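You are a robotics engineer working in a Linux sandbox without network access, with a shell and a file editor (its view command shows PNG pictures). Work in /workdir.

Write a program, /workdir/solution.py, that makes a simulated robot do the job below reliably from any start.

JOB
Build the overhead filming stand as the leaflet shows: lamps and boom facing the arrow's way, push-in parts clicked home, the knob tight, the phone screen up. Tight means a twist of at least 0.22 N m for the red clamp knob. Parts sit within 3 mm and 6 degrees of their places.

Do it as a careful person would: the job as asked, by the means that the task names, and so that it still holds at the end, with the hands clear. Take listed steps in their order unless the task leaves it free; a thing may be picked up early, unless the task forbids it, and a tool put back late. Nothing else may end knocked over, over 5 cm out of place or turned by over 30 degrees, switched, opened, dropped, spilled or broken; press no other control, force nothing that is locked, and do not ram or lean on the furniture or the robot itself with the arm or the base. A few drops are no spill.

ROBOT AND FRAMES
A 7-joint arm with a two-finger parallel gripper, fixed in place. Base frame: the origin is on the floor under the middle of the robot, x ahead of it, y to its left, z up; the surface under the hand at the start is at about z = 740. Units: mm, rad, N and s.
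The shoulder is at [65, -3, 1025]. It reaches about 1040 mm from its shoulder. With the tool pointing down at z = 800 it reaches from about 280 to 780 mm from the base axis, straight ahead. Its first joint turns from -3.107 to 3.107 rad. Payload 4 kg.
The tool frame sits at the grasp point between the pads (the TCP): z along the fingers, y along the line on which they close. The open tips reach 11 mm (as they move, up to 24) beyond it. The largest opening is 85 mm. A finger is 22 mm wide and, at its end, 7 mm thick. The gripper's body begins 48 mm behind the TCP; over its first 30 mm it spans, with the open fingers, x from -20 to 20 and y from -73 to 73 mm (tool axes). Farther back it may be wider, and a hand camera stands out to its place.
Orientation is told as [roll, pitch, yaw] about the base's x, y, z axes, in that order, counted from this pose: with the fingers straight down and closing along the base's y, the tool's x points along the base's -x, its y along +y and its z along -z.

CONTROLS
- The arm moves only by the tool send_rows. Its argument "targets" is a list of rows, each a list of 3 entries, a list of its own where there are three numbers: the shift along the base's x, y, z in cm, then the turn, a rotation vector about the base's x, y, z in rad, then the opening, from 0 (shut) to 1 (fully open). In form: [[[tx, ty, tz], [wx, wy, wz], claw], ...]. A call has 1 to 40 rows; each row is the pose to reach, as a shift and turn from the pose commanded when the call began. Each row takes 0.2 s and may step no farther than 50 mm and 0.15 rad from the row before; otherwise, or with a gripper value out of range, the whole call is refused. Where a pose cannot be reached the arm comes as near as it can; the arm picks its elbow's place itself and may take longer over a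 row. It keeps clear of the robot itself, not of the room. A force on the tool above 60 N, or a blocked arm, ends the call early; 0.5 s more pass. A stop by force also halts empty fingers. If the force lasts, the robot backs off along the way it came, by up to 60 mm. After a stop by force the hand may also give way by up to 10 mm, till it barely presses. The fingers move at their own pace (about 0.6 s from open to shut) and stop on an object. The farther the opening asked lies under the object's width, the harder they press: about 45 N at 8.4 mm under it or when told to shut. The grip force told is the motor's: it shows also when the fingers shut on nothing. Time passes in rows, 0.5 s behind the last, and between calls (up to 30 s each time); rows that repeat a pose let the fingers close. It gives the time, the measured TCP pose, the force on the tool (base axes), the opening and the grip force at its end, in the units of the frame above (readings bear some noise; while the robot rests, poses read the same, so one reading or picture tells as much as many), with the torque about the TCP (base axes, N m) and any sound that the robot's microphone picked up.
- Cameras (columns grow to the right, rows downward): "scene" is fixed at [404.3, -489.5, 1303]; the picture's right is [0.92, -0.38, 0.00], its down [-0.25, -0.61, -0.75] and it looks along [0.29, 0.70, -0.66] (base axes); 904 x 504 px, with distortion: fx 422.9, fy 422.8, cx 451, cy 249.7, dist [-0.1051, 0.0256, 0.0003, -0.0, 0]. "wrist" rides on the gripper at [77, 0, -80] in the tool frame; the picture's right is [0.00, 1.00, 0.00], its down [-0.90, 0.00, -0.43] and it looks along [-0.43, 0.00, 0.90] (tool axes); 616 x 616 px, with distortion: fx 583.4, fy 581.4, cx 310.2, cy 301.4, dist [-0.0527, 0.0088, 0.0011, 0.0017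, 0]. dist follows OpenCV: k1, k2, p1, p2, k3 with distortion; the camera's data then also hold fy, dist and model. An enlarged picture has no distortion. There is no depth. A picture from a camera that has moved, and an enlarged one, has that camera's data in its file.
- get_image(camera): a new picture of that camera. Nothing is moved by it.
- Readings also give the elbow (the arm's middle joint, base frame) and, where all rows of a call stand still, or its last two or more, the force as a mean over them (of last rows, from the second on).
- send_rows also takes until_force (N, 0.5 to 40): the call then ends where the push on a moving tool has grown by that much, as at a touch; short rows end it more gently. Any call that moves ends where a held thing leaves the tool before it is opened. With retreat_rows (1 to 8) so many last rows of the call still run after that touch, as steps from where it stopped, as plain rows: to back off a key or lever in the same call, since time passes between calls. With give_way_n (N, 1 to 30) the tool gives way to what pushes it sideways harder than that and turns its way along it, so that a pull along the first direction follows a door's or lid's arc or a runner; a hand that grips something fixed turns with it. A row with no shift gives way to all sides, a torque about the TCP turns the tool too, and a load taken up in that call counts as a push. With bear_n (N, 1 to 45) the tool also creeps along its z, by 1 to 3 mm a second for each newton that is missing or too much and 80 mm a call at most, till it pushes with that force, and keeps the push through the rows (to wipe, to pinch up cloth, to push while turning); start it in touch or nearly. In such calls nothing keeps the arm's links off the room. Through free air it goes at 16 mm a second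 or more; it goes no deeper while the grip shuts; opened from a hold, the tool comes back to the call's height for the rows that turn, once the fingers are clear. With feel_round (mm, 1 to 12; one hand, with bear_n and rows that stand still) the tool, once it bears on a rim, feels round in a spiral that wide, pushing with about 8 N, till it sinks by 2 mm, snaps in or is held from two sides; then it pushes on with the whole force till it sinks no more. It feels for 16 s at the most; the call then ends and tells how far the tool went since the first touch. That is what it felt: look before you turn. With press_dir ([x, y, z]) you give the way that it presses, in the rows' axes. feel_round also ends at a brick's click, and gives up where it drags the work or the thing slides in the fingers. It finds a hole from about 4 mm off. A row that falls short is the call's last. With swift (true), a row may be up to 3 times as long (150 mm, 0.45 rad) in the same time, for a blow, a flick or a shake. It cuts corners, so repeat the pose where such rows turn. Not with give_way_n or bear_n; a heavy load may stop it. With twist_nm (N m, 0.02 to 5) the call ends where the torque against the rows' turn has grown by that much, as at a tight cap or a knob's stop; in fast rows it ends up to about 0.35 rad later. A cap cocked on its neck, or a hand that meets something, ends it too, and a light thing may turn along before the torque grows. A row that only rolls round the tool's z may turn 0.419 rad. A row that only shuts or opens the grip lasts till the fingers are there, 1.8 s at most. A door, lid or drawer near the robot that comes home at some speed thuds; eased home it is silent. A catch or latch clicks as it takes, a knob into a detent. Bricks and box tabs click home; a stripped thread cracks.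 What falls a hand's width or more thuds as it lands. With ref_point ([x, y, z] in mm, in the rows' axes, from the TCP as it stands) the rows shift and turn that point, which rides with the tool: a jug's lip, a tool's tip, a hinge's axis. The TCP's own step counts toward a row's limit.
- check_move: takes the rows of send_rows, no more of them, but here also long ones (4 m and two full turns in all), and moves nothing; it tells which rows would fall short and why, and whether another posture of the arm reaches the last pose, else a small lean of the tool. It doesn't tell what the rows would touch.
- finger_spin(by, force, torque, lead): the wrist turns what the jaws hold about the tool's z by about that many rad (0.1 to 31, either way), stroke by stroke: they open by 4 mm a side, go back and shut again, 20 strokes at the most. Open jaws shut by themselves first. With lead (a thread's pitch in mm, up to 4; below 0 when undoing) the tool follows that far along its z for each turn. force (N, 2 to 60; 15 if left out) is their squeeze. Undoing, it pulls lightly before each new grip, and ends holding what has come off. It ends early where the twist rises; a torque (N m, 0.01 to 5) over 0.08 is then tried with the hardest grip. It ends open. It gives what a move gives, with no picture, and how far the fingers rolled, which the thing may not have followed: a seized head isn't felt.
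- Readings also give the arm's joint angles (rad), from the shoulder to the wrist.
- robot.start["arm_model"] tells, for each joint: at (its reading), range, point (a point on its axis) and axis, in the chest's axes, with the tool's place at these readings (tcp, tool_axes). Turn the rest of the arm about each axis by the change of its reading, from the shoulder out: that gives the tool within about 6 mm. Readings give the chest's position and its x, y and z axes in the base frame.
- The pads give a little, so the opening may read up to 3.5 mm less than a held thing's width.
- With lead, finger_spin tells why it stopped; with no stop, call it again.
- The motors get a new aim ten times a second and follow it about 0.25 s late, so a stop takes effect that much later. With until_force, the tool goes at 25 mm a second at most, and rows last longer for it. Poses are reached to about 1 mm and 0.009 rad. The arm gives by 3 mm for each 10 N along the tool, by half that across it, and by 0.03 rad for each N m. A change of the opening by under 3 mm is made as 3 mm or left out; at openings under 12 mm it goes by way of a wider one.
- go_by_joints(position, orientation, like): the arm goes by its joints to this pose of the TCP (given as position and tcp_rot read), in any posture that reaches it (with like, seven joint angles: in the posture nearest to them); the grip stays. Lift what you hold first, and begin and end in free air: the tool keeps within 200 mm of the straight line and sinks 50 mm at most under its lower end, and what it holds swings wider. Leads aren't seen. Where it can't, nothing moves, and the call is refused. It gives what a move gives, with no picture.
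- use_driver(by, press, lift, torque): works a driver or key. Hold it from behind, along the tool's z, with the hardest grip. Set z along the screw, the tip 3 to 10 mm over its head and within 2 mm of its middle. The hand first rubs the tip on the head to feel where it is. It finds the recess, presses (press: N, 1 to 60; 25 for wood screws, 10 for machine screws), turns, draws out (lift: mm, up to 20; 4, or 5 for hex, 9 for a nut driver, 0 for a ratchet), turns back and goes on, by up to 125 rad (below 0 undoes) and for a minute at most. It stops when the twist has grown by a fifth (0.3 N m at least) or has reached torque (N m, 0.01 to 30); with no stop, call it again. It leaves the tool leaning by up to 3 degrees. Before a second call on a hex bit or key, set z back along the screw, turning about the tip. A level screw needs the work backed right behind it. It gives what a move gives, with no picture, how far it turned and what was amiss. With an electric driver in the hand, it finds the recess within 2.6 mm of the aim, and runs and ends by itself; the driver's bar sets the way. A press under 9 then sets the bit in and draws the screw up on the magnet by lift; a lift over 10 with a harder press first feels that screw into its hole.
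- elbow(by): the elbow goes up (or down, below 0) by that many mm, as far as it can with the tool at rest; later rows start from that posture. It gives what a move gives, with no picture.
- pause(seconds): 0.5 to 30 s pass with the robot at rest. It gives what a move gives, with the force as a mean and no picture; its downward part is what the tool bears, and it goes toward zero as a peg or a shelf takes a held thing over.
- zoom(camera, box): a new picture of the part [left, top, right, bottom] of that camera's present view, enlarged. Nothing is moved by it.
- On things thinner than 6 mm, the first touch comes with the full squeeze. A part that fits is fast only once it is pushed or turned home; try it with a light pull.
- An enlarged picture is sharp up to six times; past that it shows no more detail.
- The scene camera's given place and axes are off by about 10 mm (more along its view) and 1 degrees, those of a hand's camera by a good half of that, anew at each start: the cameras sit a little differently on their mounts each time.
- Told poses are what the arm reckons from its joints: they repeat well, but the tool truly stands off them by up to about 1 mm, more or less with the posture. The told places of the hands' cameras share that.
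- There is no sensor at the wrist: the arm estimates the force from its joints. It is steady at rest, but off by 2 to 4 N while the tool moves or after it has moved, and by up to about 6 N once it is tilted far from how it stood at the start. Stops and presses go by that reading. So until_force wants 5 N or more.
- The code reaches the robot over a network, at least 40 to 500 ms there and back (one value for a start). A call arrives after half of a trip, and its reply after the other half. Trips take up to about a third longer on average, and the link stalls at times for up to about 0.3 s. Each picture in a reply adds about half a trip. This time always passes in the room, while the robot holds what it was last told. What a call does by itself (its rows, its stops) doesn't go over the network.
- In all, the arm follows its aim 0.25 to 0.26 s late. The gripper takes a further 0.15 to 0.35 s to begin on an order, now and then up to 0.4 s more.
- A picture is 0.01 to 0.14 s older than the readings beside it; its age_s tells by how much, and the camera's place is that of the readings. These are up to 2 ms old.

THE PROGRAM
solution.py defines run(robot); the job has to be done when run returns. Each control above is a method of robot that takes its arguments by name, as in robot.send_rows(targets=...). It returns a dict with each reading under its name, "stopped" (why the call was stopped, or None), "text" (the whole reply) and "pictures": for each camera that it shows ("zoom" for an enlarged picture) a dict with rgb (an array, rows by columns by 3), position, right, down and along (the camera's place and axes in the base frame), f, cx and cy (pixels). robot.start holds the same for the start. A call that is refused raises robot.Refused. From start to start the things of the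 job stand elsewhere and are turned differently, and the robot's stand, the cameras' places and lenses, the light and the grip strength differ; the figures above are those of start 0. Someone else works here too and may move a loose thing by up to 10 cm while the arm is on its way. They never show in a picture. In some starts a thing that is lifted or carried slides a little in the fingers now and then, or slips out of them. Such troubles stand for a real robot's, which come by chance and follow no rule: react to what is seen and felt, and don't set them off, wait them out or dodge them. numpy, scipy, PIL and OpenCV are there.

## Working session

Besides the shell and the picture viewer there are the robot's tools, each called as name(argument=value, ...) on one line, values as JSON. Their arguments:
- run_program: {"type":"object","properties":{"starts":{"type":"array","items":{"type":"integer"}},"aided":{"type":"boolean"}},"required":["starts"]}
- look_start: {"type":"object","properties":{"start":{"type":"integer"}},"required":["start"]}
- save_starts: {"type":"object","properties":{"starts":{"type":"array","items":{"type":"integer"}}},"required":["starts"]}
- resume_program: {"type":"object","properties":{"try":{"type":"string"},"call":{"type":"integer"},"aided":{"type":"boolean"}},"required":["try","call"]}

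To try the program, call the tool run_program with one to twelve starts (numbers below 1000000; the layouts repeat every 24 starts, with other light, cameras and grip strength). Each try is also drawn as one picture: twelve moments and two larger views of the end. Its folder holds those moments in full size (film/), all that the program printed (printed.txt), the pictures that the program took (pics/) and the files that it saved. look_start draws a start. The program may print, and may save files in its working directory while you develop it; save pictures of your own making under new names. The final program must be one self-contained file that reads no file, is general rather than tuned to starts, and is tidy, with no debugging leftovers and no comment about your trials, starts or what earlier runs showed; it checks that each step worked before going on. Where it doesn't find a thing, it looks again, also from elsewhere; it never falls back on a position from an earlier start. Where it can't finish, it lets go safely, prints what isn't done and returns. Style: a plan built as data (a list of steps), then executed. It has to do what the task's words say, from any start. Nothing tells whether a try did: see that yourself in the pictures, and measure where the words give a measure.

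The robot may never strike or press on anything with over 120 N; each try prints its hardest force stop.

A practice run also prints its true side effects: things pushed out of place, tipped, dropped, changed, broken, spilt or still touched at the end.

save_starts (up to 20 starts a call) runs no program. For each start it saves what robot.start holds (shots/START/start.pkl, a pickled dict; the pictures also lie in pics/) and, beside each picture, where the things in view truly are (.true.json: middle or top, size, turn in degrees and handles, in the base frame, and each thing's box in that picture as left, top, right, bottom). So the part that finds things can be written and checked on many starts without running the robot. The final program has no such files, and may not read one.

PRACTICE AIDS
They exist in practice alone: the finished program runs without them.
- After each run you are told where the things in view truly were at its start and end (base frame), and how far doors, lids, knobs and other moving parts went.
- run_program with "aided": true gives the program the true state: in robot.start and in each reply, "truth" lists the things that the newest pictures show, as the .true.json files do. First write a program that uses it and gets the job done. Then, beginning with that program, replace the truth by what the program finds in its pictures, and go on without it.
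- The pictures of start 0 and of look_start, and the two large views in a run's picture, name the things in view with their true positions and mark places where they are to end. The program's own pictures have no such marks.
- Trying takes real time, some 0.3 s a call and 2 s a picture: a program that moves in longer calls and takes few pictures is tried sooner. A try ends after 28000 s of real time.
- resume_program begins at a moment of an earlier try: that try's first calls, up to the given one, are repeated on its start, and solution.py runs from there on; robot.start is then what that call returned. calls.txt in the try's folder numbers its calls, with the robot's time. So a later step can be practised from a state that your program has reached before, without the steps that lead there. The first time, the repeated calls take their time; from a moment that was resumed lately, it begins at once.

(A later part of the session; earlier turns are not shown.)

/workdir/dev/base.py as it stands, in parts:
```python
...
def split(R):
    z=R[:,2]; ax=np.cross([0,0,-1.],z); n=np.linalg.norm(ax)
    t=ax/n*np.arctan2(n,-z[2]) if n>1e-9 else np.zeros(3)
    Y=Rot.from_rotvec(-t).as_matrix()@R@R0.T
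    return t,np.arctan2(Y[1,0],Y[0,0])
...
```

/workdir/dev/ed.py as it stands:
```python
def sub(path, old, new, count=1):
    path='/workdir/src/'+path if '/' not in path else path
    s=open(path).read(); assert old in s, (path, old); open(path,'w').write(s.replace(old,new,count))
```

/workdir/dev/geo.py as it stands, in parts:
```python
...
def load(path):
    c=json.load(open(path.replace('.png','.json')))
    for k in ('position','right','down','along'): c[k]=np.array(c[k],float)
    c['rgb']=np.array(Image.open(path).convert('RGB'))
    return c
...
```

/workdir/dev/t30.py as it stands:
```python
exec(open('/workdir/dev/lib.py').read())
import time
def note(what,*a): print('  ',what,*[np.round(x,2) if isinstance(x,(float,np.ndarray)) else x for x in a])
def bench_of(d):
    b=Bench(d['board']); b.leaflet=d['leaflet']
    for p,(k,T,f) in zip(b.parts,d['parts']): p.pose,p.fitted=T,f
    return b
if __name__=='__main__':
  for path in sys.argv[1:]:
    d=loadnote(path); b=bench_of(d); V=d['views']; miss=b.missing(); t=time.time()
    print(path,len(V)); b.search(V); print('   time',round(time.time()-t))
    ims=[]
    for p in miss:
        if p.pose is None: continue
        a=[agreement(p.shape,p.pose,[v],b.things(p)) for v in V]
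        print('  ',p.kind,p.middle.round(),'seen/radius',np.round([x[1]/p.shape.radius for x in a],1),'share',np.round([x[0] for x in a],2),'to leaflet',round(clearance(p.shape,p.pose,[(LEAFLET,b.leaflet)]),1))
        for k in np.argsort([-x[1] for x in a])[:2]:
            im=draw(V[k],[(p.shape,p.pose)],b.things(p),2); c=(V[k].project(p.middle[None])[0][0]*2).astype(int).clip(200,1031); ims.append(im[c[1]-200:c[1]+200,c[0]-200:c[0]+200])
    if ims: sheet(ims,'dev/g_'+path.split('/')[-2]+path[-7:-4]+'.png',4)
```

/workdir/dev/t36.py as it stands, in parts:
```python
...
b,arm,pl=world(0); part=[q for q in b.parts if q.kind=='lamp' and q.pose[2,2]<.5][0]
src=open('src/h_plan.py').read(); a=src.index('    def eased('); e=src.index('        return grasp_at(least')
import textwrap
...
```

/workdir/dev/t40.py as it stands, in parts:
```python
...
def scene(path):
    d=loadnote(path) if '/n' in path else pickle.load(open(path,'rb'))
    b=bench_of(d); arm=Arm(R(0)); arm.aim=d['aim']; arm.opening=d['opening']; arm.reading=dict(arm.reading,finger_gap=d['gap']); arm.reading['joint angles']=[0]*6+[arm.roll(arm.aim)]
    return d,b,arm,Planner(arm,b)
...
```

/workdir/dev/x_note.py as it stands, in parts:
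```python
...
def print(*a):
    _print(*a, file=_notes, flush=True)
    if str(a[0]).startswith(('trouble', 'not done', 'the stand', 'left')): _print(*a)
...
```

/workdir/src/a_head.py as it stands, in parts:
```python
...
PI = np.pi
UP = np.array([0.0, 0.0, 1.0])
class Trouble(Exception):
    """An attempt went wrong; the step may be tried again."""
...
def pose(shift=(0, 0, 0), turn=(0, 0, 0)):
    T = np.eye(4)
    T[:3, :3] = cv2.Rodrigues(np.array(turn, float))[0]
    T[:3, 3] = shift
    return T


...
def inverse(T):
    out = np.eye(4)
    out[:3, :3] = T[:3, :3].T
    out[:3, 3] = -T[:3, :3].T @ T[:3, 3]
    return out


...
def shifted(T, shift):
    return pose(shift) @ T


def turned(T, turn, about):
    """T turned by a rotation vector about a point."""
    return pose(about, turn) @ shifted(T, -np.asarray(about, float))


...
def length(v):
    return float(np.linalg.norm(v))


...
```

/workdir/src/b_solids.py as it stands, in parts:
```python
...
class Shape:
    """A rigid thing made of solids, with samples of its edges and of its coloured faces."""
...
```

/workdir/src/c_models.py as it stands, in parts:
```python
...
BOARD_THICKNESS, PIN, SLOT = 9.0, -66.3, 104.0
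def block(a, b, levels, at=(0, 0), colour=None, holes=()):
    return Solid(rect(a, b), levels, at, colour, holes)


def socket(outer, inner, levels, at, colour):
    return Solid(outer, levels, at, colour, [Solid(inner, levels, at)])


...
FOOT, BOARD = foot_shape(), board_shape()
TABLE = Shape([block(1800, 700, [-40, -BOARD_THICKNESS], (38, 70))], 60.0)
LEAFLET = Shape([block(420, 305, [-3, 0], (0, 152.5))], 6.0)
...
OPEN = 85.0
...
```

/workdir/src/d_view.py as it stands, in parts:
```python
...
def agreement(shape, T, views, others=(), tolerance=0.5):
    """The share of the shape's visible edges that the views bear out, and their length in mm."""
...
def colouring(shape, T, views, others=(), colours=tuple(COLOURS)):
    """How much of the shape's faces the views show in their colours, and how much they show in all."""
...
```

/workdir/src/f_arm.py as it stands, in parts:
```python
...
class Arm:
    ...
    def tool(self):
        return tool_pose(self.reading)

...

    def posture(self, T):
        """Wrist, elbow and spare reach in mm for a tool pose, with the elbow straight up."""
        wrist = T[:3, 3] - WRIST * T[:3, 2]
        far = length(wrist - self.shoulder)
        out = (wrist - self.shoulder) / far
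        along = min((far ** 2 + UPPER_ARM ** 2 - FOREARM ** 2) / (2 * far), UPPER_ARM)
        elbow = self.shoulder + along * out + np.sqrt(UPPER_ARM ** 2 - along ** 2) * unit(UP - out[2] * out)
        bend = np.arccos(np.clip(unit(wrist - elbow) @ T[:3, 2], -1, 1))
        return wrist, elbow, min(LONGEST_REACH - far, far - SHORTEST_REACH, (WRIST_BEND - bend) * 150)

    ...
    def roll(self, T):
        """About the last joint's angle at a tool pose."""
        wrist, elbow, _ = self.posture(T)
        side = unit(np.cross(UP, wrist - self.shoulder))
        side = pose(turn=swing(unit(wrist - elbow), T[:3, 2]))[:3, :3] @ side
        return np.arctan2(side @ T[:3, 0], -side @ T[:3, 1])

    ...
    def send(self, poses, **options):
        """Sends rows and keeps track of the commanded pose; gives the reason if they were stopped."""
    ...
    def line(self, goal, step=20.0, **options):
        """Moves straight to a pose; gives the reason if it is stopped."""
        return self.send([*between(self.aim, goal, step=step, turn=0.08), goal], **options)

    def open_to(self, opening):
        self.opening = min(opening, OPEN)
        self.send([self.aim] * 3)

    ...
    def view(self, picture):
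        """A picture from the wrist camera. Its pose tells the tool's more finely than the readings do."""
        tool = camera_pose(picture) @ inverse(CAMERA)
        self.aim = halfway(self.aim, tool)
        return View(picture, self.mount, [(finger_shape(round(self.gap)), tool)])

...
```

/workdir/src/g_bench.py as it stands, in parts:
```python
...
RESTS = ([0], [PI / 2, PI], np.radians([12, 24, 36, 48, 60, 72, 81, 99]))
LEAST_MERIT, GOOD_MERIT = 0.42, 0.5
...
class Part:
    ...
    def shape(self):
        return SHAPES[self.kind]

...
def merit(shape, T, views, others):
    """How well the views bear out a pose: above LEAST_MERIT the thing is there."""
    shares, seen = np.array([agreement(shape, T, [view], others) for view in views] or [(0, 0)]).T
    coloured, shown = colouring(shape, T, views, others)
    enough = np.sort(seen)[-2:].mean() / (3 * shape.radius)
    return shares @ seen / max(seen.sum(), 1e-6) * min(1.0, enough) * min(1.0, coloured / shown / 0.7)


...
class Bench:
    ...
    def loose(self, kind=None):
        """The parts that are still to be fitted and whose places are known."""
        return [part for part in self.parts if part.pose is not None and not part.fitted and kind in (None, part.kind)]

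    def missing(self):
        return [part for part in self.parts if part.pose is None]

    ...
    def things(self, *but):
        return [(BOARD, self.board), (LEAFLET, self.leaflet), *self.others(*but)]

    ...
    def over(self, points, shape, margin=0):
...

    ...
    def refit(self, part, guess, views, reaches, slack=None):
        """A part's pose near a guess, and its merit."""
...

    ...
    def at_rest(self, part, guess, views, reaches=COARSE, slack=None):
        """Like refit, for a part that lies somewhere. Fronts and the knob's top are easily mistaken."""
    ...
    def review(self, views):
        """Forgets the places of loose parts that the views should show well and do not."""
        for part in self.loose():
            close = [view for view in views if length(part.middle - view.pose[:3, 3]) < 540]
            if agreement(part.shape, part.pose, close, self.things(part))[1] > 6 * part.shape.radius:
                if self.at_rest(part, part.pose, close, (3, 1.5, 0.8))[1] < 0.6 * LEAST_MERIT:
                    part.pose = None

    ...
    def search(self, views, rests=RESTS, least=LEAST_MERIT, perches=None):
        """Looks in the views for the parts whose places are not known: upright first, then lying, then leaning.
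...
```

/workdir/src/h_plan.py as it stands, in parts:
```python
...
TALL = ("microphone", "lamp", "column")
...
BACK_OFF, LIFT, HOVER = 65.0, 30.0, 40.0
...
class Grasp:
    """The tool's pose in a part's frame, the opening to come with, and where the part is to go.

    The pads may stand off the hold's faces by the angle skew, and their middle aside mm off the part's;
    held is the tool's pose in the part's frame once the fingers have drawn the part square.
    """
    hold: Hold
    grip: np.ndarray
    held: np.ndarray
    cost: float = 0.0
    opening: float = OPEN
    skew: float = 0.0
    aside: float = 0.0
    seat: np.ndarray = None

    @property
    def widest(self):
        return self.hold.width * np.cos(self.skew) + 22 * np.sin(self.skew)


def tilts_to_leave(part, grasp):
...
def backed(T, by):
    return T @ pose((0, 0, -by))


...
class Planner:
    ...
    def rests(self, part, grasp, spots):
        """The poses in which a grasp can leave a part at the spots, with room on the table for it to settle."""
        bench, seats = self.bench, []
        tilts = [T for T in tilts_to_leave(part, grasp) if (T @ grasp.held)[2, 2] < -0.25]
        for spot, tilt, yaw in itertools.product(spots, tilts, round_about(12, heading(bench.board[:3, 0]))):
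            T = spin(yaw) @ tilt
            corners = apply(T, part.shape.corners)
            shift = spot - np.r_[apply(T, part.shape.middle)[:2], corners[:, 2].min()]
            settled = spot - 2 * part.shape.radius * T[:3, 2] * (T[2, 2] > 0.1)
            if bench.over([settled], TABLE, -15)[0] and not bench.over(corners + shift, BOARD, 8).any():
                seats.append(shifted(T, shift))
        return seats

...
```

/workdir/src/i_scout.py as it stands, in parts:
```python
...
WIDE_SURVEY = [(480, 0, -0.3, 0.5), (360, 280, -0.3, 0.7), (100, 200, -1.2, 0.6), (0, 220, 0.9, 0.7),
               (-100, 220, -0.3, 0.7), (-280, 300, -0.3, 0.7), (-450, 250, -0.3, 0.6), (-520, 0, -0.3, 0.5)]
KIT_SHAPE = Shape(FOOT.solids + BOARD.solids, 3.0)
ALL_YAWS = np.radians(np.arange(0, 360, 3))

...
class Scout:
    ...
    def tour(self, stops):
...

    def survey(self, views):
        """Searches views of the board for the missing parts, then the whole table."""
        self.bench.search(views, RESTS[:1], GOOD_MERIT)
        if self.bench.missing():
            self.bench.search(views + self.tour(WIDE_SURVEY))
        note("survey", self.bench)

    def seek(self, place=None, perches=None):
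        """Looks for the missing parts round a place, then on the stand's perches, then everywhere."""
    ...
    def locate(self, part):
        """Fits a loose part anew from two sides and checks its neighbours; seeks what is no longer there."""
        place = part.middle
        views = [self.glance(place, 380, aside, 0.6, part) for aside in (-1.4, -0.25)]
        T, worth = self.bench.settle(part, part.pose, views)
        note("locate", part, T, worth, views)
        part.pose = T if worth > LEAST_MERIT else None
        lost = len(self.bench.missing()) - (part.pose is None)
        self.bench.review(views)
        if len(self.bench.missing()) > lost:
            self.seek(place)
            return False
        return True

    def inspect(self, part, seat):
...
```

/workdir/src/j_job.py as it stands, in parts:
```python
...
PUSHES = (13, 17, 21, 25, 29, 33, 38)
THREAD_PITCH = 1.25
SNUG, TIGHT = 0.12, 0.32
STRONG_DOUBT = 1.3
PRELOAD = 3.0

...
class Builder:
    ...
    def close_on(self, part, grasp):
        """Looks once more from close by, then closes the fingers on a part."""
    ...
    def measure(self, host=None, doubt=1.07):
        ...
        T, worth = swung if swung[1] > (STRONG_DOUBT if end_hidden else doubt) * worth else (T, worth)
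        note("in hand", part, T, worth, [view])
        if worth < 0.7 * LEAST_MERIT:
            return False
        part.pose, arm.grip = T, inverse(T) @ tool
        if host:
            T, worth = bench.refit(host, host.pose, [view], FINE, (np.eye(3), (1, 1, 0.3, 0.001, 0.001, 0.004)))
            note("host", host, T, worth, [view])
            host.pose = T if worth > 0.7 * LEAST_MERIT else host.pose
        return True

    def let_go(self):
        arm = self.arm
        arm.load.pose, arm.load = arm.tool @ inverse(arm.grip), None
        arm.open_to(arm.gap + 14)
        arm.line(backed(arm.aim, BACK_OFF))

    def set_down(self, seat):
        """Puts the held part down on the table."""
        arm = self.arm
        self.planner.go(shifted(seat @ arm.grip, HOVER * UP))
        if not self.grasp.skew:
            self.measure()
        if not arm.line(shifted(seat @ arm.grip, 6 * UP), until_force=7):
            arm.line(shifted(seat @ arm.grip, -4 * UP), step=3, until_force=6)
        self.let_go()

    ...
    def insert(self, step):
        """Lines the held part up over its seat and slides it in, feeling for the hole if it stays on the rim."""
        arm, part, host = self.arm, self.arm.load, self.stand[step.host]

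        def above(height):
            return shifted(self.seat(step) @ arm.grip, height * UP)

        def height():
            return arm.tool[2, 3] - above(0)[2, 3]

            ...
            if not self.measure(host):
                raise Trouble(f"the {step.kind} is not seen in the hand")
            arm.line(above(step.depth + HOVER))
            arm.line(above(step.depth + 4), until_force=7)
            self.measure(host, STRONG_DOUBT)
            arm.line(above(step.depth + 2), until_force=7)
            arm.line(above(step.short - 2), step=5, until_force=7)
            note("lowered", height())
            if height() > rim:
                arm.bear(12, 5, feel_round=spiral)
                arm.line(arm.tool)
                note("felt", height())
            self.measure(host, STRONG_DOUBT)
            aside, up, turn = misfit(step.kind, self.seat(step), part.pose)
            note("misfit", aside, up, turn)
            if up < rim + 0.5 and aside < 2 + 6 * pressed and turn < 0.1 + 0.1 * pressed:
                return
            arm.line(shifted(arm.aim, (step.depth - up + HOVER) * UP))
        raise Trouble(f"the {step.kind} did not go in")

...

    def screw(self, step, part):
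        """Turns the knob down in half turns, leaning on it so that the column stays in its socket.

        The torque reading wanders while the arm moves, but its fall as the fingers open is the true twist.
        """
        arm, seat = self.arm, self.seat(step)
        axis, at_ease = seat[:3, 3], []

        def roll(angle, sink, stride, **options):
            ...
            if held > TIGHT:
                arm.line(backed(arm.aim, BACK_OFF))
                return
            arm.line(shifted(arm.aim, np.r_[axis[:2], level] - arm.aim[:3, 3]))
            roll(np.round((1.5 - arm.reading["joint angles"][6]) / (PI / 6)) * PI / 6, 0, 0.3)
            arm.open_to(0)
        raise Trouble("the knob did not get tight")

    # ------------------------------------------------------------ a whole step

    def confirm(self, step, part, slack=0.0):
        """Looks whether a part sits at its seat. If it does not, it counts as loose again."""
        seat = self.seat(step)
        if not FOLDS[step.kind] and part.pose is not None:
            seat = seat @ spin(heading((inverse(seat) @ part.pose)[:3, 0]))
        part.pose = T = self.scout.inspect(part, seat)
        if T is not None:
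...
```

View /workdir/pics/t44.png

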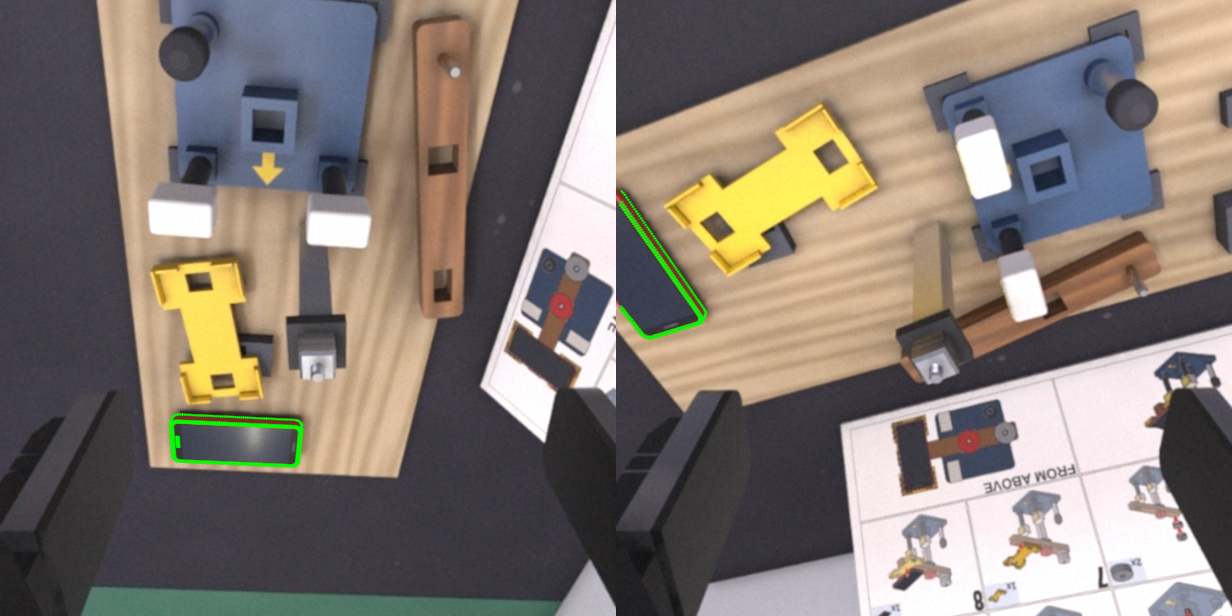

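```bash
cd /workdir; cat > dev/t45.py <<'E'
exec(open('/workdir/dev/t40.py').read().split("if __name__=='__main__':\n    d,b")[0])
def note(*a): pass
for run in sorted(glob.glob('runs/026_start*')):
  for f in sorted(glob.glob(run+'/n*_host_boom.jpg')):
    d,b,arm,pl=scene(f.split('_host')[0]+'.pkl'); V=d['views']; p=b.parts[d['index']]; T=d['T']
    a=agreement(p.shape,T,V,b.things(p)); c=colouring(p.shape,T,V,b.things(p))
    m=merit(p.shape,T,V,b.things(p))
    if m<0.33: print(f[5:22],f'merit {m:.2f} share {a[0]:.2f} seen {a[1]:.0f} col {c[0]/c[1]:.2f} d',(T-d['prior'])[:3,3].round(1))
E
OMP_NUM_THREADS=1 timeout 550 python3 dev/t45.py; awk '/STEP 7/{f=1} /STEP 8/{f=0} f' runs/026_start84/notes.txt | cut -c1-170
```

```text
026_start73/n102_ merit 0.33 share 0.87 seen 130 col 0.99 d [ 0.3 -0.5  0.2]
026_start73/n104_ merit 0.29 share 0.76 seen 132 col 1.00 d [-0.  -0.7 -0. ]
026_start74/n081_ merit 0.31 share 0.81 seen 132 col 1.00 d [-0.1 -0.8  0.1]
026_start74/n091_ merit 0.29 share 0.89 seen 113 col 0.83 d [ 0.1 -0.1  0.1]
026_start74/n093_ merit 0.23 share 0.89 seen 91 col 0.85 d [-0.2 -0.4 -0.1]
026_start75/n080_ merit 0.20 share 0.76 seen 125 col 0.52 d [ 0.6  2.  -0. ]
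026_start75/n082_ merit 0.20 share 0.83 seen 173 col 0.34 d [0.9 1.4 0.2]
026_start75/n084_ merit 0.27 share 0.78 seen 181 col 0.46 d [1.  1.7 0.1]
026_start75/n086_ merit 0.16 share 0.77 seen 140 col 0.36 d [0.5 1.6 0. ]
026_start75/n088_ merit 0.22 share 0.80 seen 177 col 0.37 d [ 0.6  1.6 -0. ]
026_start75/n090_ merit 0.30 share 0.82 seen 181 col 0.49 d [0.9 1.9 0.1]
026_start75/n096_ merit 0.29 share 0.84 seen 119 col 0.98 d [ 0.3 -0.  -0. ]
026_start75/n098_ merit 0.21 share 0.75 seen 101 col 0.66 d [ 0.5 -0.  -0.1]
026_start75/n100_ merit 0.17 share 0.61 seen 102 col 0.68 d [ 0.6 -0.1 -0.1]
026_start76/n075_ merit 0.25 share 0.78 seen 109 col 1.00 d [ 0.3  0.2 -0. ]
026_start76/n077_ merit 0.32 share 0.93 seen 122 col 0.99 d [0.3 0.1 0.2]
026_start78/n083_ merit 0.12 share 0.84 seen 117 col 0.29 d [ 0.2 -0.3 -0.1]
026_start78/n085_ merit 0.17 share 0.91 seen 151 col 0.31 d [-0.4 -0.4  0.1]
026_start78/n087_ merit 0.30 share 0.83 seen 189 col 0.47 d [-0.  -0.4 -0. ]
026_start79/n094_ merit 0.32 share 0.88 seen 146 col 0.60 d [ 0.2  0.6 -0.1]
026_start80/n088_ merit 0.26 share 0.87 seen 103 col 0.81 d [ 0.   0.2 -0.1]
026_start81/n098_ merit 0.22 share 0.85 seen 99 col 0.64 d [ 0.   0.6 -0. ]
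026_start81/n100_ merit 0.28 share 0.91 seen 106 col 0.76 d [ 0.1  0.6 -0.1]
026_start82/n074_ merit 0.26 share 0.86 seen 157 col 0.47 d [-0.1 -0.4  0.1]
026_start82/n082_ merit 0.22 share 0.78 seen 97 col 0.97 d [-0.7 -0.5 -0. ]
026_start82/n084_ merit 0.23 share 0.89 seen 88 col 0.82 d [-0.4 -0.3  0.1]
026_start82/n086_ merit 0.13 share 0.82 seen 56 col 0.92 d [ 0.3 -0.4 -0. ]
026_start83/n072_ merit 0.27 share 0.86 seen 108 col 1.00 d [ 0.3 -0.1  0.1]
026_start83/n074_ merit 0.22 share 0.78 seen 100 col 1.00 d [-0.  -0.2  0.1]
026_start83/n076_ merit 0.28 share 0.76 seen 129 col 1.00 d [ 0.1 -0.3  0.3]
026_start83/n084_ merit 0.30 share 0.84 seen 139 col 0.64 d [ 0.3 -0.4  0.2]
026_start83/n086_ merit 0.27 share 0.89 seen 107 col 0.74 d [-0.  -0.4 -0.1]
026_start84/n076_ merit 0.32 share 0.72 seen 156 col 0.96 d [-0.4  0.5  0.1]
026_start84/n086_ merit 0.16 share 0.64 seen 87 col 0.88 d [ 0.2  1.7 -0. ]
026_start84/n088_ merit 0.17 share 0.69 seen 87 col 0.69 d [0.1 0.  0.1]
026_start84/n090_ merit 0.02 share 0.23 seen 81 col 0.28 d [-1.1  0.   0.1]
STEP 7 upper weight after call 388 t 889.9 wall 1505 cpu 158 {'send_rows': 835, 'get_image': 105, 'zoom': 46, 'elbow': 8}
  [73] locate weight m 0.79 d [-0.1   0.05 -0.11] [0.  0.1 0.7] at [352.7  206.63 739.79] rpy [ -0.   -3.1 -15.4]
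  grasp cost 0.01 w 38 skew 0.00 open 58 grip [-0.    0.   25.83] rpy [ 0. -0.  0.]
  [74] before grasp weight m 0.77 d [-0.31 -0.17  0.3 ] [0.1 0.5 0.2] at [352.39 206.46 740.09] rpy [  2.2  -1.3 -75.3]
  [75] in hand weight m 0.93 d [-0.93 -0.57  0.17] [1.1 1.6 0.1] at [590.41 128.67 996.35] rpy [ -1.2   1.3 -89.9]
  [76] host boom m 0.33 d [-0.39  0.47  0.11] [-0.   0.  -0.1] at [573.86  32.99 902.04] rpy [  0.5  -0.1 -90.2]
  [77] in hand weight m 0.92 d [-0.18  0.08  0.23] [0.1 0.1 0. ] at [573.8   99.67 960.42] rpy [  0.5  -0.  -90.2]
  [78] host boom m 0.42 d [-0.08 -0.33  0.08] [-0.  0.  0.] at [573.78  32.65 902.12] rpy [  0.4  -0.1 -90.2]
  lowered 0.35
  [79] in hand weight m 0.79 d [-0.11  0.    0.07] [-0.1  0.3  0. ] at [573.74  98.95 936.62] rpy [  0.1  -0.2 -90.2]
  [80] host boom m 0.45 d [-0.06 -0.11  0.12] [0. 0. 0.] at [573.72  32.54 902.23] rpy [  0.4  -0.1 -90.2]
  misfit 0.09 0.48 0.01
  [81] inspect weight m 0.69 d [-0.31 -0.22 -0.22] [-0.2  0.1 -0.8] at [573.98  98.96 936.23] rpy [  0.1  -0.3 -90.9]
  [82] stand boom m 0.77 d [ 0.45 -0.14  0.09] [-0.1 -0.6  0. ] at [574.17  32.39 902.32] rpy [  1.   -0.2 -90.2]
  result 0.27 0.11 0.02
```

```bash
cd /workdir; cat > dev/x_pop.py <<'E'
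import numpy as np
PRE = %s
def run(robot):
    def go(rows, **k):
        r = robot.send_rows(targets=rows, **k)
        heard = [l for l in r['text'].split('\n') if 'heard' in l]
        print(len(rows), k, 'z', r['position'][2], 'q7', r['joint angles'][6], 'F', r['wrist_force'], 'Mz', r['ft_torque'][2], heard, (r['stopped'] or '')[:200])
        return r, heard
    go([[[0,0,0],[0,0,0],0]]*3)
    go([[[0,0,-PRE/10],[0,0,0],0]]*2)
    go([[[0,0,0],[0,0,-0.09*k],0] for k in range(1,7)])
    for k in range(30):
        r, heard = go([[[0,0,0],[0,0,-0.04*u/3],0] for u in (1,2,3)])
        if heard or r['ft_torque'][2] > 1.1: break
    go([[[0,0,0],[0,0,0],0.62]]*3)
    go([[[0,0,PRE/10],[0,0,0],0.62]]*2)
E
python3 -c "open('solution.py','w').write(open('dev/x_pop.py').read()%3)"
```

```text
(no output)
```

resume_program(try="026_start83", call=308)

```text
start 83: the program ran to its end; ended at 694 s after 24 calls; force stops 0; side effects: none; picture: runs/027_start83/film.png
truly, at the start (base frame, mm): steel counterweight middle [471.0, 178.0, 756.0], turned -107.0 degrees; steel counterweight middle [543.0, 240.0, 756.0], turned -162.0 degrees; wooden boom middle [708.0, -206.0, 776.0], turned -84.0 degrees; red phone middle [555.0, -285.0, 762.0], turned -90.0 degrees; small fill lamp middle [618.0, 243.0, 795.0], turned 122.0 degrees; small fill lamp middle [678.0, 363.0, 786.0], turned -73.0 degrees; small microphone middle [664.0, -53.0, 791.0], turned -76.0 degrees; square column middle [600.0, -59.0, 833.0], turned 111.0 degrees; red clamp knob middle [345.0, 180.0, 747.0], turned -108.0 degrees; yellow phone cradle middle [492.0, -174.0, 761.0], turned 110.0 degrees; filming stand parts board middle [595.0, 5.0, 756.0], turned -90.0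 degrees; blue iron foot middle [575.0, 43.0, 769.0], turned -90.0 degrees
truly, at the end (base frame, mm): steel counterweight middle [471.0, 178.0, 756.0], turned -107.0 degrees; steel counterweight middle [543.0, 240.0, 756.0], turned -162.0 degrees; wooden boom middle [574.0, 12.0, 929.0], turned -92.0 degrees; red phone middle [555.0, -285.0, 762.0], turned -90.0 degrees; small fill lamp middle [619.0, -1.0, 808.0], turned -91.0 degrees; small fill lamp middle [529.0, 0.0, 808.0], turned -90.0 degrees; small microphone middle [532.0, 84.0, 804.0], turned -90.0 degrees; square column middle [575.0, 36.0, 845.0], turned 88.0 degrees; red clamp knob middle [575.0, 36.0, 929.0], turned -56.0 degrees; yellow phone cradle middle [492.0, -174.0, 761.0], turned 110.0 degrees; blue iron foot middle [575.0, 44.0, 769.0], turned -90.0 degrees; filming stand parts board middle [595.0, 5.0, 756.0], turned -90.0 degrees; filming stand leaflet middle [854.0, -49.0, 873.0], turned -88.0 degrees
3 {} z 950.1 q7 1.208 F [2.5, -0.1, -0.1] Mz 0.1 [] 
2 {} z 950.1 q7 1.206 F [3.7, -0.8, 5.2] Mz 0.12 [] 
6 {} z 950.0 q7 0.714 F [2.1, -0.8, 5.2] Mz 0.15 [] 
3 {} z 950.0 q7 0.677 F [2.1, 1.0, 5.5] Mz 0.22 [] 
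3 {} z 949.9 q7 0.641 F [3.7, 0.4, 6.2] Mz 0.15 [] 
3 {} z 949.9 q7 0.604 F [3.4, 1.3, 5.9] Mz 0.24 [] 
3 {} z 949.9 q7 0.571 F [1.7, 0.5, 6.4] Mz 0.23 [] 
3 {} z 949.9 q7 0.531 F [2.8, 0.9, 7.1] Mz 0.17 [] 
3 {} z 949.9 q7 0.497 F [2.7, 1.6, 5.7] Mz 0.23 [] 
3 {} z 949.9 q7 0.463 F [0.4, 0.1, 5.8] Mz 0.44 [] 
3 {} z 949.9 q7 0.428 F [1.8, -1.0, 5.0] Mz 0.42 [] 
3 {} z 949.9 q7 0.393 F [2.4, 0.5, 7.1] Mz 0.59 [] 
3 {} z 949.9 q7 0.356 F [3.0, 1.4, 6.7] Mz 0.77 [] 
3 {} z 949.9 q7 0.328 F [1.9, -0.3, 7.7] Mz 0.66 [] 
3 {} z 949.9 q7 0.291 F [3.0, 0.5, 5.0] Mz 0.64 [] 
3 {} z 949.8 q7 0.253 F [3.5, 0.5, 6.6] Mz 0.73 [] 
3 {} z 949.8 q7 0.222 F [0.3, 0.7, 6.1] Mz 0.78 [] 
3 {} z 950.0 q7 0.182 F [2.8, -1.6, 5.2] Mz 0.84 [] 
3 {} z 950.0 q7 0.154 F [3.5, -1.6, 4.2] Mz 0.95 [] 
3 {} z 949.9 q7 0.12 F [4.3, -1.7, 5.4] Mz 0.99 [] 
3 {} z 949.8 q7 0.068 F [3.8, -0.4, 5.8] Mz 0.94 [] 
3 {} z 949.6 q7 0.017 F [4.2, -0.9, 4.6] Mz 0.29 ['heard: pop'] 
3 {} z 949.6 q7 0.019 F [1.6, -0.1, 0.5] Mz 0.02 ['heard: snap'] 
2 {} z 950.2 q7 0.01 F [0.7, 0.3, 1.7] Mz -0.02 []
```

```bash
cd /workdir; cat > solution.py <<'E'
import numpy as np
def run(robot):
    def go(rows, **k):
        r = robot.send_rows(targets=rows, **k)
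        heard = [l for l in r['text'].split('\n') if 'heard' in l]
        print(r['t'], len(rows), k, 'p', r['position'], 'q7', r['joint angles'][6], 'F', r['wrist_force'], 'Mz', r['ft_torque'][2], heard, (r['stopped'] or '')[:200])
        return r, heard
    go([[[0,0,0],[0,0,0],0]]*3)
    go([[[0,0,-0.5],[0,0,0],0]]*2)
    go([[[0,0,0],[0,0,-0.09*k],0] for k in range(1,30)], twist_nm=0.22, bear_n=9)
    go([[[0,0,0],[0,0,0],0]]*3)
    for k in range(3):
        r, heard = go([[[0,0,0],[0,0,-0.04*u/3],0] for u in (1,2,3)])
    go([[[0,0,0],[0,0,0],0.62]]*3)
    go([[[0,0,0.5],[0,0,0],0.62]]*2)
E
```

```text
(no output)
```

resume_program(try="026_start83", call=308)

```text
start 83: the program ran to its end; ended at 676 s after 9 calls; force stops 0; side effects: none; picture: runs/028_start83/film.png
truly, at the start (base frame, mm): steel counterweight middle [471.0, 178.0, 756.0], turned -107.0 degrees; steel counterweight middle [543.0, 240.0, 756.0], turned -162.0 degrees; wooden boom middle [708.0, -206.0, 776.0], turned -84.0 degrees; red phone middle [555.0, -285.0, 762.0], turned -90.0 degrees; small fill lamp middle [618.0, 243.0, 795.0], turned 122.0 degrees; small fill lamp middle [678.0, 363.0, 786.0], turned -73.0 degrees; small microphone middle [664.0, -53.0, 791.0], turned -76.0 degrees; square column middle [600.0, -59.0, 833.0], turned 111.0 degrees; red clamp knob middle [345.0, 180.0, 747.0], turned -108.0 degrees; yellow phone cradle middle [492.0, -174.0, 761.0], turned 110.0 degrees; filming stand parts board middle [595.0, 5.0, 756.0], turned -90.0 degrees; blue iron foot middle [575.0, 43.0, 769.0], turned -90.0 degrees
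truly, at the end (base frame, mm): steel counterweight middle [471.0, 178.0, 756.0], turned -107.0 degrees; steel counterweight middle [543.0, 240.0, 756.0], turned -162.0 degrees; wooden boom middle [573.0, 12.0, 929.0], turned -92.0 degrees; red phone middle [555.0, -285.0, 762.0], turned -90.0 degrees; small fill lamp middle [620.0, -1.0, 808.0], turned -90.0 degrees; small fill lamp middle [530.0, 0.0, 808.0], turned -90.0 degrees; small microphone middle [532.0, 84.0, 804.0], turned -89.0 degrees; square column middle [575.0, 36.0, 845.0], turned 88.0 degrees; red clamp knob middle [575.0, 36.0, 929.0], turned -41.0 degrees; yellow phone cradle middle [492.0, -174.0, 761.0], turned 110.0 degrees; blue iron foot middle [575.0, 44.0, 769.0], turned -90.0 degrees; filming stand parts board middle [595.0, 5.0, 756.0], turned -90.0 degrees; filming stand leaflet middle [854.0, -49.0, 873.0], turned -88.0 degrees
664.2 3 {} p [574.7, 36.2, 950.1] q7 1.208 F [2.5, -0.1, -0.1] Mz 0.1 [] 
665.3 2 {} p [574.6, 36.3, 950.1] q7 1.206 F [3.4, -1.2, 8.7] Mz 0.13 [] 
668.2 29 {'twist_nm': 0.22, 'bear_n': 9} p [574.2, 36.2, 949.8] q7 0.457 F [2.2, 1.0, 2.2] Mz -0.06 ['heard: pop'] stopped in row 10: the torque grew by the amount asked; the commanded pose is now the measured one
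669.5 3 {} p [574.5, 36.3, 949.8] q7 0.459 F [1.6, 0.6, 2.0] Mz -0.04 [] 
670.7 3 {} p [574.6, 36.1, 949.8] q7 0.428 F [-0.3, 0.2, 0.5] Mz 0.04 [] 
671.9 3 {} p [574.7, 36.2, 949.8] q7 0.403 F [0.5, 0.6, 0.0] Mz 0.39 [] 
673.2 3 {} p [574.7, 36.3, 949.8] q7 0.368 F [1.1, 0.8, 1.4] Mz 0.39 [] 
674.9 3 {} p [574.7, 36.4, 949.8] q7 0.354 F [1.8, 1.2, 1.3] Mz -0.13 ['heard: snap'] 
675.9 2 {} p [574.4, 36.2, 954.8] q7 0.36 F [1.3, 0.3, -0.6] Mz -0.05 []
```

```bash
cd /workdir; cat > dev/t46.py <<'E'
import re,glob,numpy as np
for run in sorted(glob.glob('runs/020_start*')+glob.glob('runs/026_start*')):
    N=open(run+'/notes.txt').read()
    a=re.search(r'STEP 5 knob after call (\d+)',N); b=re.search(r'STEP 6 lower weight after call (\d+)',N)
    if not(a and b): continue
    part=N[a.start():b.start()]
    low=re.findall(r'lowered (\S+)',part); mis=re.findall(r'misfit \S+ (\S+)',part); st=re.findall(r'stroke \S+ \d+ \[\s*\S+\s+\S+\s+([-\d.]+)',part)
    rows=[]
    for l in open(run+'/log.txt'):
        n=int(l.split()[0])
        if int(a[1])<n<=int(b[1]):
            q=eval(re.search(r' q (\[.*?\])',l)[1]); rows.append((n,float(re.search(r'gap (\S+)',l)[1]),q[6],eval(re.search(r' p (\[.*?\])',l)[1]),eval(re.search(r' rot (\[.*?\])',l)[1])[2],eval(re.search(r' F (\[.*?\])',l)[1])[2]))
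    tot=0;F=[]
    for r0,r1 in zip(rows,rows[1:]):
        if r0[1]<45 and r1[1]<45 and np.linalg.norm(np.subtract(r0[3],r1[3]))<4 and r0[1]>30:
            d=(r1[4]-r0[4]); d=(d-0.5)%(2*np.pi)+0.5-2*np.pi
            tot-=d; F.append(r1[5])
    print(run[5:],low,mis,st[:1],'total',round(tot,1),'= mm',round(tot/2/np.pi*1.25,2),'F',np.round(F[-4:],1))
E
python3 dev/t46.py
```

```text
020_start13 ['4.51'] ['4.54'] ['4.26'] total 29.9 = mm 5.94 F [5.6 6.3 4.9 4.4]
020_start15 ['4.84'] ['4.84'] ['4.94'] total 30.0 = mm 5.96 F [4.3 4.6 4.2 4.2]
020_start16 ['5.7'] ['5.89'] ['5.39'] total 30.1 = mm 5.98 F [2.9 3.5 2.8 2. ]
020_start17 ['5.21'] ['5.28'] ['5.07'] total 29.9 = mm 5.96 F [5.3 7.1 6.5 6.9]
020_start18 ['5.83'] ['5.83'] ['5.81'] total 29.9 = mm 5.96 F [6.3 6.6 8.8 8.9]
020_start19 ['5.63'] ['5.69'] ['5.72'] total 29.9 = mm 5.96 F [6.1 5.4 5.9 5.9]
020_start20 ['5.37'] ['5.22'] ['5.2'] total 30.0 = mm 5.97 F [4.3 3.6 4.2 4.5]
020_start21 ['5.33'] ['5.34'] ['5.21'] total 30.0 = mm 5.96 F [6.1 6.6 6.9 6.6]
020_start22 ['4.8'] ['4.79'] ['4.7'] total 29.9 = mm 5.96 F [6.3 5.4 5.2 5.1]
020_start23 ['5.25'] ['5.5'] ['5.51'] total 30.0 = mm 5.96 F [2.5 1.9 2.2 2.7]
026_start73 ['5.89'] ['5.89'] ['5.93'] total 29.9 = mm 5.96 F [4.3 4.6 5.9 4.6]
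026_start74 ['5.16'] ['5.28'] ['4.94'] total 30.0 = mm 5.97 F [4.7 4.7 5.  5.4]
026_start75 ['5.2'] ['4.81'] ['5.29'] total 30.0 = mm 5.97 F [6.4 6.7 6.8 6.2]
026_start76 ['5.58'] ['5.44'] ['5.43'] total 29.9 = mm 5.95 F [5.7 5.9 5.4 5.3]
026_start78 ['5.71'] ['5.4'] ['5.52'] total 29.9 = mm 5.95 F [6.4 4.8 6.  4.7]
026_start79 ['5.67'] ['5.17'] ['5.38'] total 30.0 = mm 5.97 F [6.4 3.8 5.6 6.4]
026_start80 ['5.02'] ['5.38'] ['4.97'] total 30.0 = mm 5.97 F [2.2 2.5 3.  3.3]
026_start81 ['4.92'] ['4.57'] ['4.64'] total 29.9 = mm 5.95 F [-0.6  4.9  5.4  5. ]
026_start82 ['5.01'] ['5.19'] ['4.97'] total 30.0 = mm 5.98 F [6.7 6.4 5.8 5.5]
026_start83 ['5.78'] ['5.96'] ['5.85'] total 30.0 = mm 5.98 F [6.8 4.8 6.9 6.9]
026_start84 ['5.45'] ['5.12'] ['5.56'] total 29.9 = mm 5.96 F [5.3 4.9 4.3 5.3]
```

```bash
cd /workdir; cat > /tmp/e1.py <<'E'
exec(open('dev/ed.py').read())
sub('g_bench.py','''        for part in self.loose():
            close = [view for view in views if length(part.middle - view.pose[:3, 3]) < 540]
            if agreement(part.shape, part.pose, close, self.things(part))[1] > 6 * part.shape.radius:
                if self.at_rest(part, part.pose, close, (3, 1.5, 0.8))[1] < 0.6 * LEAST_MERIT:
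''','''        for part in self.loose():
            close = [view for view in views if length(part.middle - view.pose[:3, 3]) < 540]
            if agreement(part.shape, part.pose, close, self.things(part))[1] > 6 * part.shape.radius:
                if self.refit(part, part.pose, close, (3, 1.5, 0.8))[1] < 0.6 * LEAST_MERIT:
''')
sub('i_scout.py','''        """Fits a loose part anew from two sides and checks its neighbours; seeks what is no longer there."""''',
'''        """Fits a loose part anew from two sides and tells if it is there; seeks it or its neighbours if they are gone."""''')
sub('i_scout.py','''            self.seek(place)
            return False
        return True
''','''            self.seek(place)
        return part.pose is T
''')
sub('i_scout.py','''(-100, 220, -0.3, 0.7), (-280, 300, -0.3, 0.7), (-450, 250, -0.3, 0.6), (-520, 0, -0.3, 0.5)]''',
'''(-100, 220, -0.3, 0.7), (-280, 300, -0.3, 0.7), (-450, 250, -0.3, 0.6), (-520, 0, -0.3, 0.5)]
NEAR_SURVEY = [(-450, -300, -0.3, 0.3), (-280, -300, -1.2, 0.2), (-100, -290, -1.4, 0.1), (100, -290, 1.4, 0.1),
               (280, -300, 1.2, 0.2), (450, -300, -0.3, 0.3)]''')
sub('i_scout.py','''        """Searches views of the board for the missing parts, then the whole table."""
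        self.bench.search(views, RESTS[:1], GOOD_MERIT)
        if self.bench.missing():
            self.bench.search(views + self.tour(WIDE_SURVEY))
''','''        """Searches views of the board for the missing parts, then the table behind it and in front of it."""
        self.bench.search(views, RESTS[:1], GOOD_MERIT)
        for stops in (WIDE_SURVEY, NEAR_SURVEY):
            if self.bench.missing():
                self.bench.search(views + self.tour(stops))
''')
sub('c_models.py','TABLE = Shape([block(1800, 700, [-40, -BOARD_THICKNESS], (38, 70))], 60.0)','TABLE = Shape([block(1800, 840, [-40, -BOARD_THICKNESS], (38, 0))], 60.0)')
sub('h_plan.py','bench.over([settled], TABLE, -15)[0]','bench.over([settled], TABLE, -140)[0]')
sub('j_job.py','''            host.pose = T if worth > 0.7 * LEAST_MERIT else host.pose
''','''            share, seen = agreement(host.shape, T, [view], bench.things(host))
            host.pose = T if share > 0.55 and seen > 45 else host.pose
''')
sub('j_job.py','''        """Lines the held part up over its seat and slides it in, feeling for the hole if it stays on the rim."""''',
'''        """Lines the held part up over its seat and slides it in.

        If it stays on the rim the hand feels for the hole, unless it holds the part so far out that this would tip it.
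        """''')
sub('j_job.py','''            if height() > rim:
''','''            if height() > rim and length(self.grasp.hold.centre[:2]) < 20:
''')
sub('j_job.py','if up < rim + 0.5 and aside','if -3 < up < rim + 0.5 and aside')
sub('j_job.py','arm.line(shifted(arm.aim, (step.depth - up + HOVER) * UP))','arm.line(shifted(arm.aim, (step.depth - height() + HOVER) * UP))')
s=open('src/j_job.py').read()
a=s.index('    def screw(self'); b=s.index('    # ------------------------------------------------------------ a whole step')
s=s[:a]+'''    def roll(self, angle, axis, sink=0.0, stride=0.09, **options):
        """Turns the tool about an upright axis while it sinks."""
        start, count = self.arm.aim, int(abs(angle) / stride) + 1
        return self.arm.send([shifted(turned(start, angle * u * UP, axis), -sink * u * UP)
                              for u in np.arange(1, count + 1) / count], **options)

    def stroke(self, axis, level, home, at_ease):
        """Turns the gripped knob on till it is tight or the wrist's turn is used up; gives the tool's new level.

        The hand leans on the knob, or the twist would work the column out of its socket. As a stop by torque
        takes that push away, the last turns go in short steps, with the twist read after each.
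        """
        arm, twists, stopped = self.arm, [0, 0], True
        while arm.reading["joint angles"][6] > -2.2 and min(twists[-2:]) < TIGHT + 0.04 and len(twists) < 40:
            if stopped:
                arm.line(shifted(arm.aim, (level - PRELOAD - arm.aim[2, 3]) * UP))
            free = min(PI, arm.reading["joint angles"][6] + 2.3, (level - home - 1) / THREAD_LEAD)
            if max(twists[-2:]) > SNUG:
                stopped = self.roll(-0.04, axis, stride=0.015)
            else:
                sink = np.clip(level - home, 0, THREAD_LEAD * max(free, 0.2))
                stopped = self.roll(-max(free, 0.2), axis, sink, **({"twist_nm": 0.45} if free > 0.2 else {}))
                level -= sink
            twists.append(arm.twist - at_ease)
        note("twists", np.round(twists[2:], 2), arm.reading["wrist_force"][2])
        return level

    def screw(self, step, part):
        """Turns the knob down stroke by stroke.

        The torque reading wanders while the arm moves, but its fall as the fingers open is the true twist.
        """
        arm, seat = self.arm, self.seat(step)
        if not arm.load:
            grasp = self.planner.grasp(part, [part.pose], 0)
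            if not grasp:
                raise Trouble("no way to take the knob")
            self.close_on(part, grasp)
        arm.load, axis, level, at_ease = None, seat[:3, 3], arm.tool[2, 3], [arm.twist]
        for _ in range(20):
            level = self.stroke(axis, level, (seat @ arm.grip)[2, 3], np.median(at_ease))
            if abs(arm.gap - arm.width) > 4:
                break
            held = arm.twist
            arm.open_to(arm.width + 12)
            at_ease.append(arm.twist)
            note("stroke", held - arm.twist, arm.pops, arm.tool[:3, 3] - (seat @ arm.grip)[:3, 3], arm.reading["wrist_force"], arm.gap)
            if held - arm.twist > TIGHT:
                arm.line(backed(arm.aim, BACK_OFF))
                return
            arm.line(shifted(arm.aim, np.r_[axis[:2], level] - arm.aim[:3, 3]))
            self.roll(np.round((1.5 - arm.reading["joint angles"][6]) / (PI / 6)) * PI / 6, axis, stride=0.3)
            arm.open_to(0)
        raise Trouble("the knob did not get tight")

'''+s[b:]
open('src/j_job.py','w').write(s)
sub('j_job.py','''THREAD_PITCH = 1.25
SNUG, TIGHT = 0.12, 0.32''','''THREAD_LEAD = 1.25 / (2 * PI)
SNUG, TIGHT = 0.15, 0.32''')
sub('j_job.py','PRELOAD = 3.0','PRELOAD = 4.5')
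sub('f_arm.py','''    def posture(self, T):''','''    @property
    def twist(self):
        return self.reading["ft_torque"][2]

    def posture(self, T):''')
sub('j_job.py','''    def let_go(self):
        arm = self.arm
        arm.load.pose, arm.load = arm.tool @ inverse(arm.grip), None
        arm.open_to(arm.gap + 14)
''','''    def let_go(self, wider=14.0):
        arm = self.arm
        arm.load.pose, arm.load = arm.tool @ inverse(arm.grip), None
        arm.open_to(arm.gap + wider)
''')
sub('j_job.py','''step=3, until_force=6)
        self.let_go()''','''step=3, until_force=6)
        self.let_go(14 if self.arm.load.kind in TALL else OPEN)''')
E
python3 /tmp/e1.py && python3 dev/build.py && echo ok; cat dev/ed.py; sed -n '/\[104\] before grasp/,/\[105\]/p' runs/026_start84/notes.txt; awk '$1>=560 && $1<=574' runs/026_start84/log.txt | cut -c1-150; ls runs/026_start84/pics | sed -n '1,3p;$p'
```

```text
ok
def sub(path, old, new, count=1):
    path='/workdir/src/'+path if '/' not in path else path
    s=open(path).read(); assert old in s, (path, old); open(path,'w').write(s.replace(old,new,count))
  [104] before grasp cradle m 0.75 d [0.41 0.09 0.63] [0.1 0.2 0. ] at [390.76 177.93 765.32] rpy [-179.8   -0.    90.1]
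      > 570 t 1406.3 {'until_force': 6} F [2.1, 3.3, 0.3] Mz 0.08 gap 39.9 p [382.6, 253.9, 803.4] stopped in row 5: force; 
      > 573 t 1414.2 {} F [0.0, -0.6, -0.2] Mz -0.15 gap 54.0 p [306.7, 336.0, 1047.4] heard: thud
  [105] locate cradle m 0.00 d [-1.51  1.51 10.98] [20.7 10.9 -4.3] at [382.88 252.31 807.08] rpy [90.   0.  25.7]
560 t 1352.1 rows 12 p [266.5, 155.7, 999.6] rot [0.005, -0.159, 0.176] F [0.0, 1.1, -0.2] M [-0.13, -0.07, 0.01] gap 85.1 q [0.344, -0.166, -0.325, 2
562 t 1387.9 rows 20 p [449.4, 179.4, 805.2] rot [0.0, 0.899, 0.003] F [-1.7, -2.0, 2.1] M [-0.1, -0.47, -0.38] gap 52.1 q [0.187, 1.232, -0.234, 0.93
564 t 1391.7 rows 5 p [399.5, 179.1, 765.9] rot [0.002, 0.899, 0.003] F [1.4, -1.1, 1.2] M [-0.16, -0.04, -0.32] gap 52.1 q [0.188, 1.203, -0.232, 1.1
565 t 1393.6 rows 3 p [399.8, 179.1, 766.0] rot [0.0, 0.897, 0.004] F [1.0, -0.6, 0.9] M [-0.24, -0.05, -0.34] gap 39.9 q [0.188, 1.201, -0.232, 1.18,
566 t 1394.9 rows 3 p [400.1, 179.4, 796.2] rot [0.002, 0.897, 0.004] F [-0.4, -1.7, -1.1] M [0.04, 0.05, -0.55] gap 39.9 q [0.182, 1.15, -0.244, 1.19
567 t 1399.8 rows 20 p [386.4, 237.3, 885.5] rot [-0.408, -0.653, -0.663] F [0.0, 2.3, -0.6] M [-0.3, -0.07, 0.08] gap 39.9 q [1.162, 0.763, 0.227, 1.
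568 t 1402.1 rows 8 p [383.0, 254.2, 844.8] rot [-0.008, -1.077, -1.037] F [0.0, 1.0, 2.3] M [0.17, 0.13, 0.23] gap 39.9 q [1.433, 1.018, 0.382, 1.58,
569 t 1404.3 rows 3 p [383.1, 254.0, 810.7] rot [-0.008, -1.077, -1.037] F [1.0, 3.2, -0.2] M [-0.4, 0.26, 0.08] gap 39.9 q [1.424, 1.086, 0.368, 1.56
570 t 1406.3 rows 5 p [382.6, 253.9, 803.4] rot [-0.001, -1.084, -1.045] F [2.1, 3.3, 0.3] M [-0.22, 0.12, 0.08] gap 39.9 q [1.435, 1.11, 0.384, 1.56,
571 t 1408.0 rows 3 p [382.6, 253.9, 803.4] rot [-0.001, -1.084, -1.045] F [2.1, 3.1, -0.6] M [-0.22, 0.15, 0.09] gap 54.0 q [1.435, 1.11, 0.384, 1.56
572 t 1409.7 rows 5 p [353.6, 303.5, 833.7] rot [-0.001, -1.084, -1.045] F [1.6, 1.2, -2.0] M [-0.28, 0.0, -0.03] gap 54.0 q [1.482, 1.091, 0.356, 1.4
573 t 1414.2 rows 19 p [306.7, 336.0, 1047.4] rot [-0.002, -0.152, -0.848] F [0.0, -0.6, -0.2] M [0.03, -0.02, -0.15] gap 54.0 q [1.192, 0.297, 0.208,
000_scene.json
000_scene.png
000_wrist.json
999_wrist.png
```

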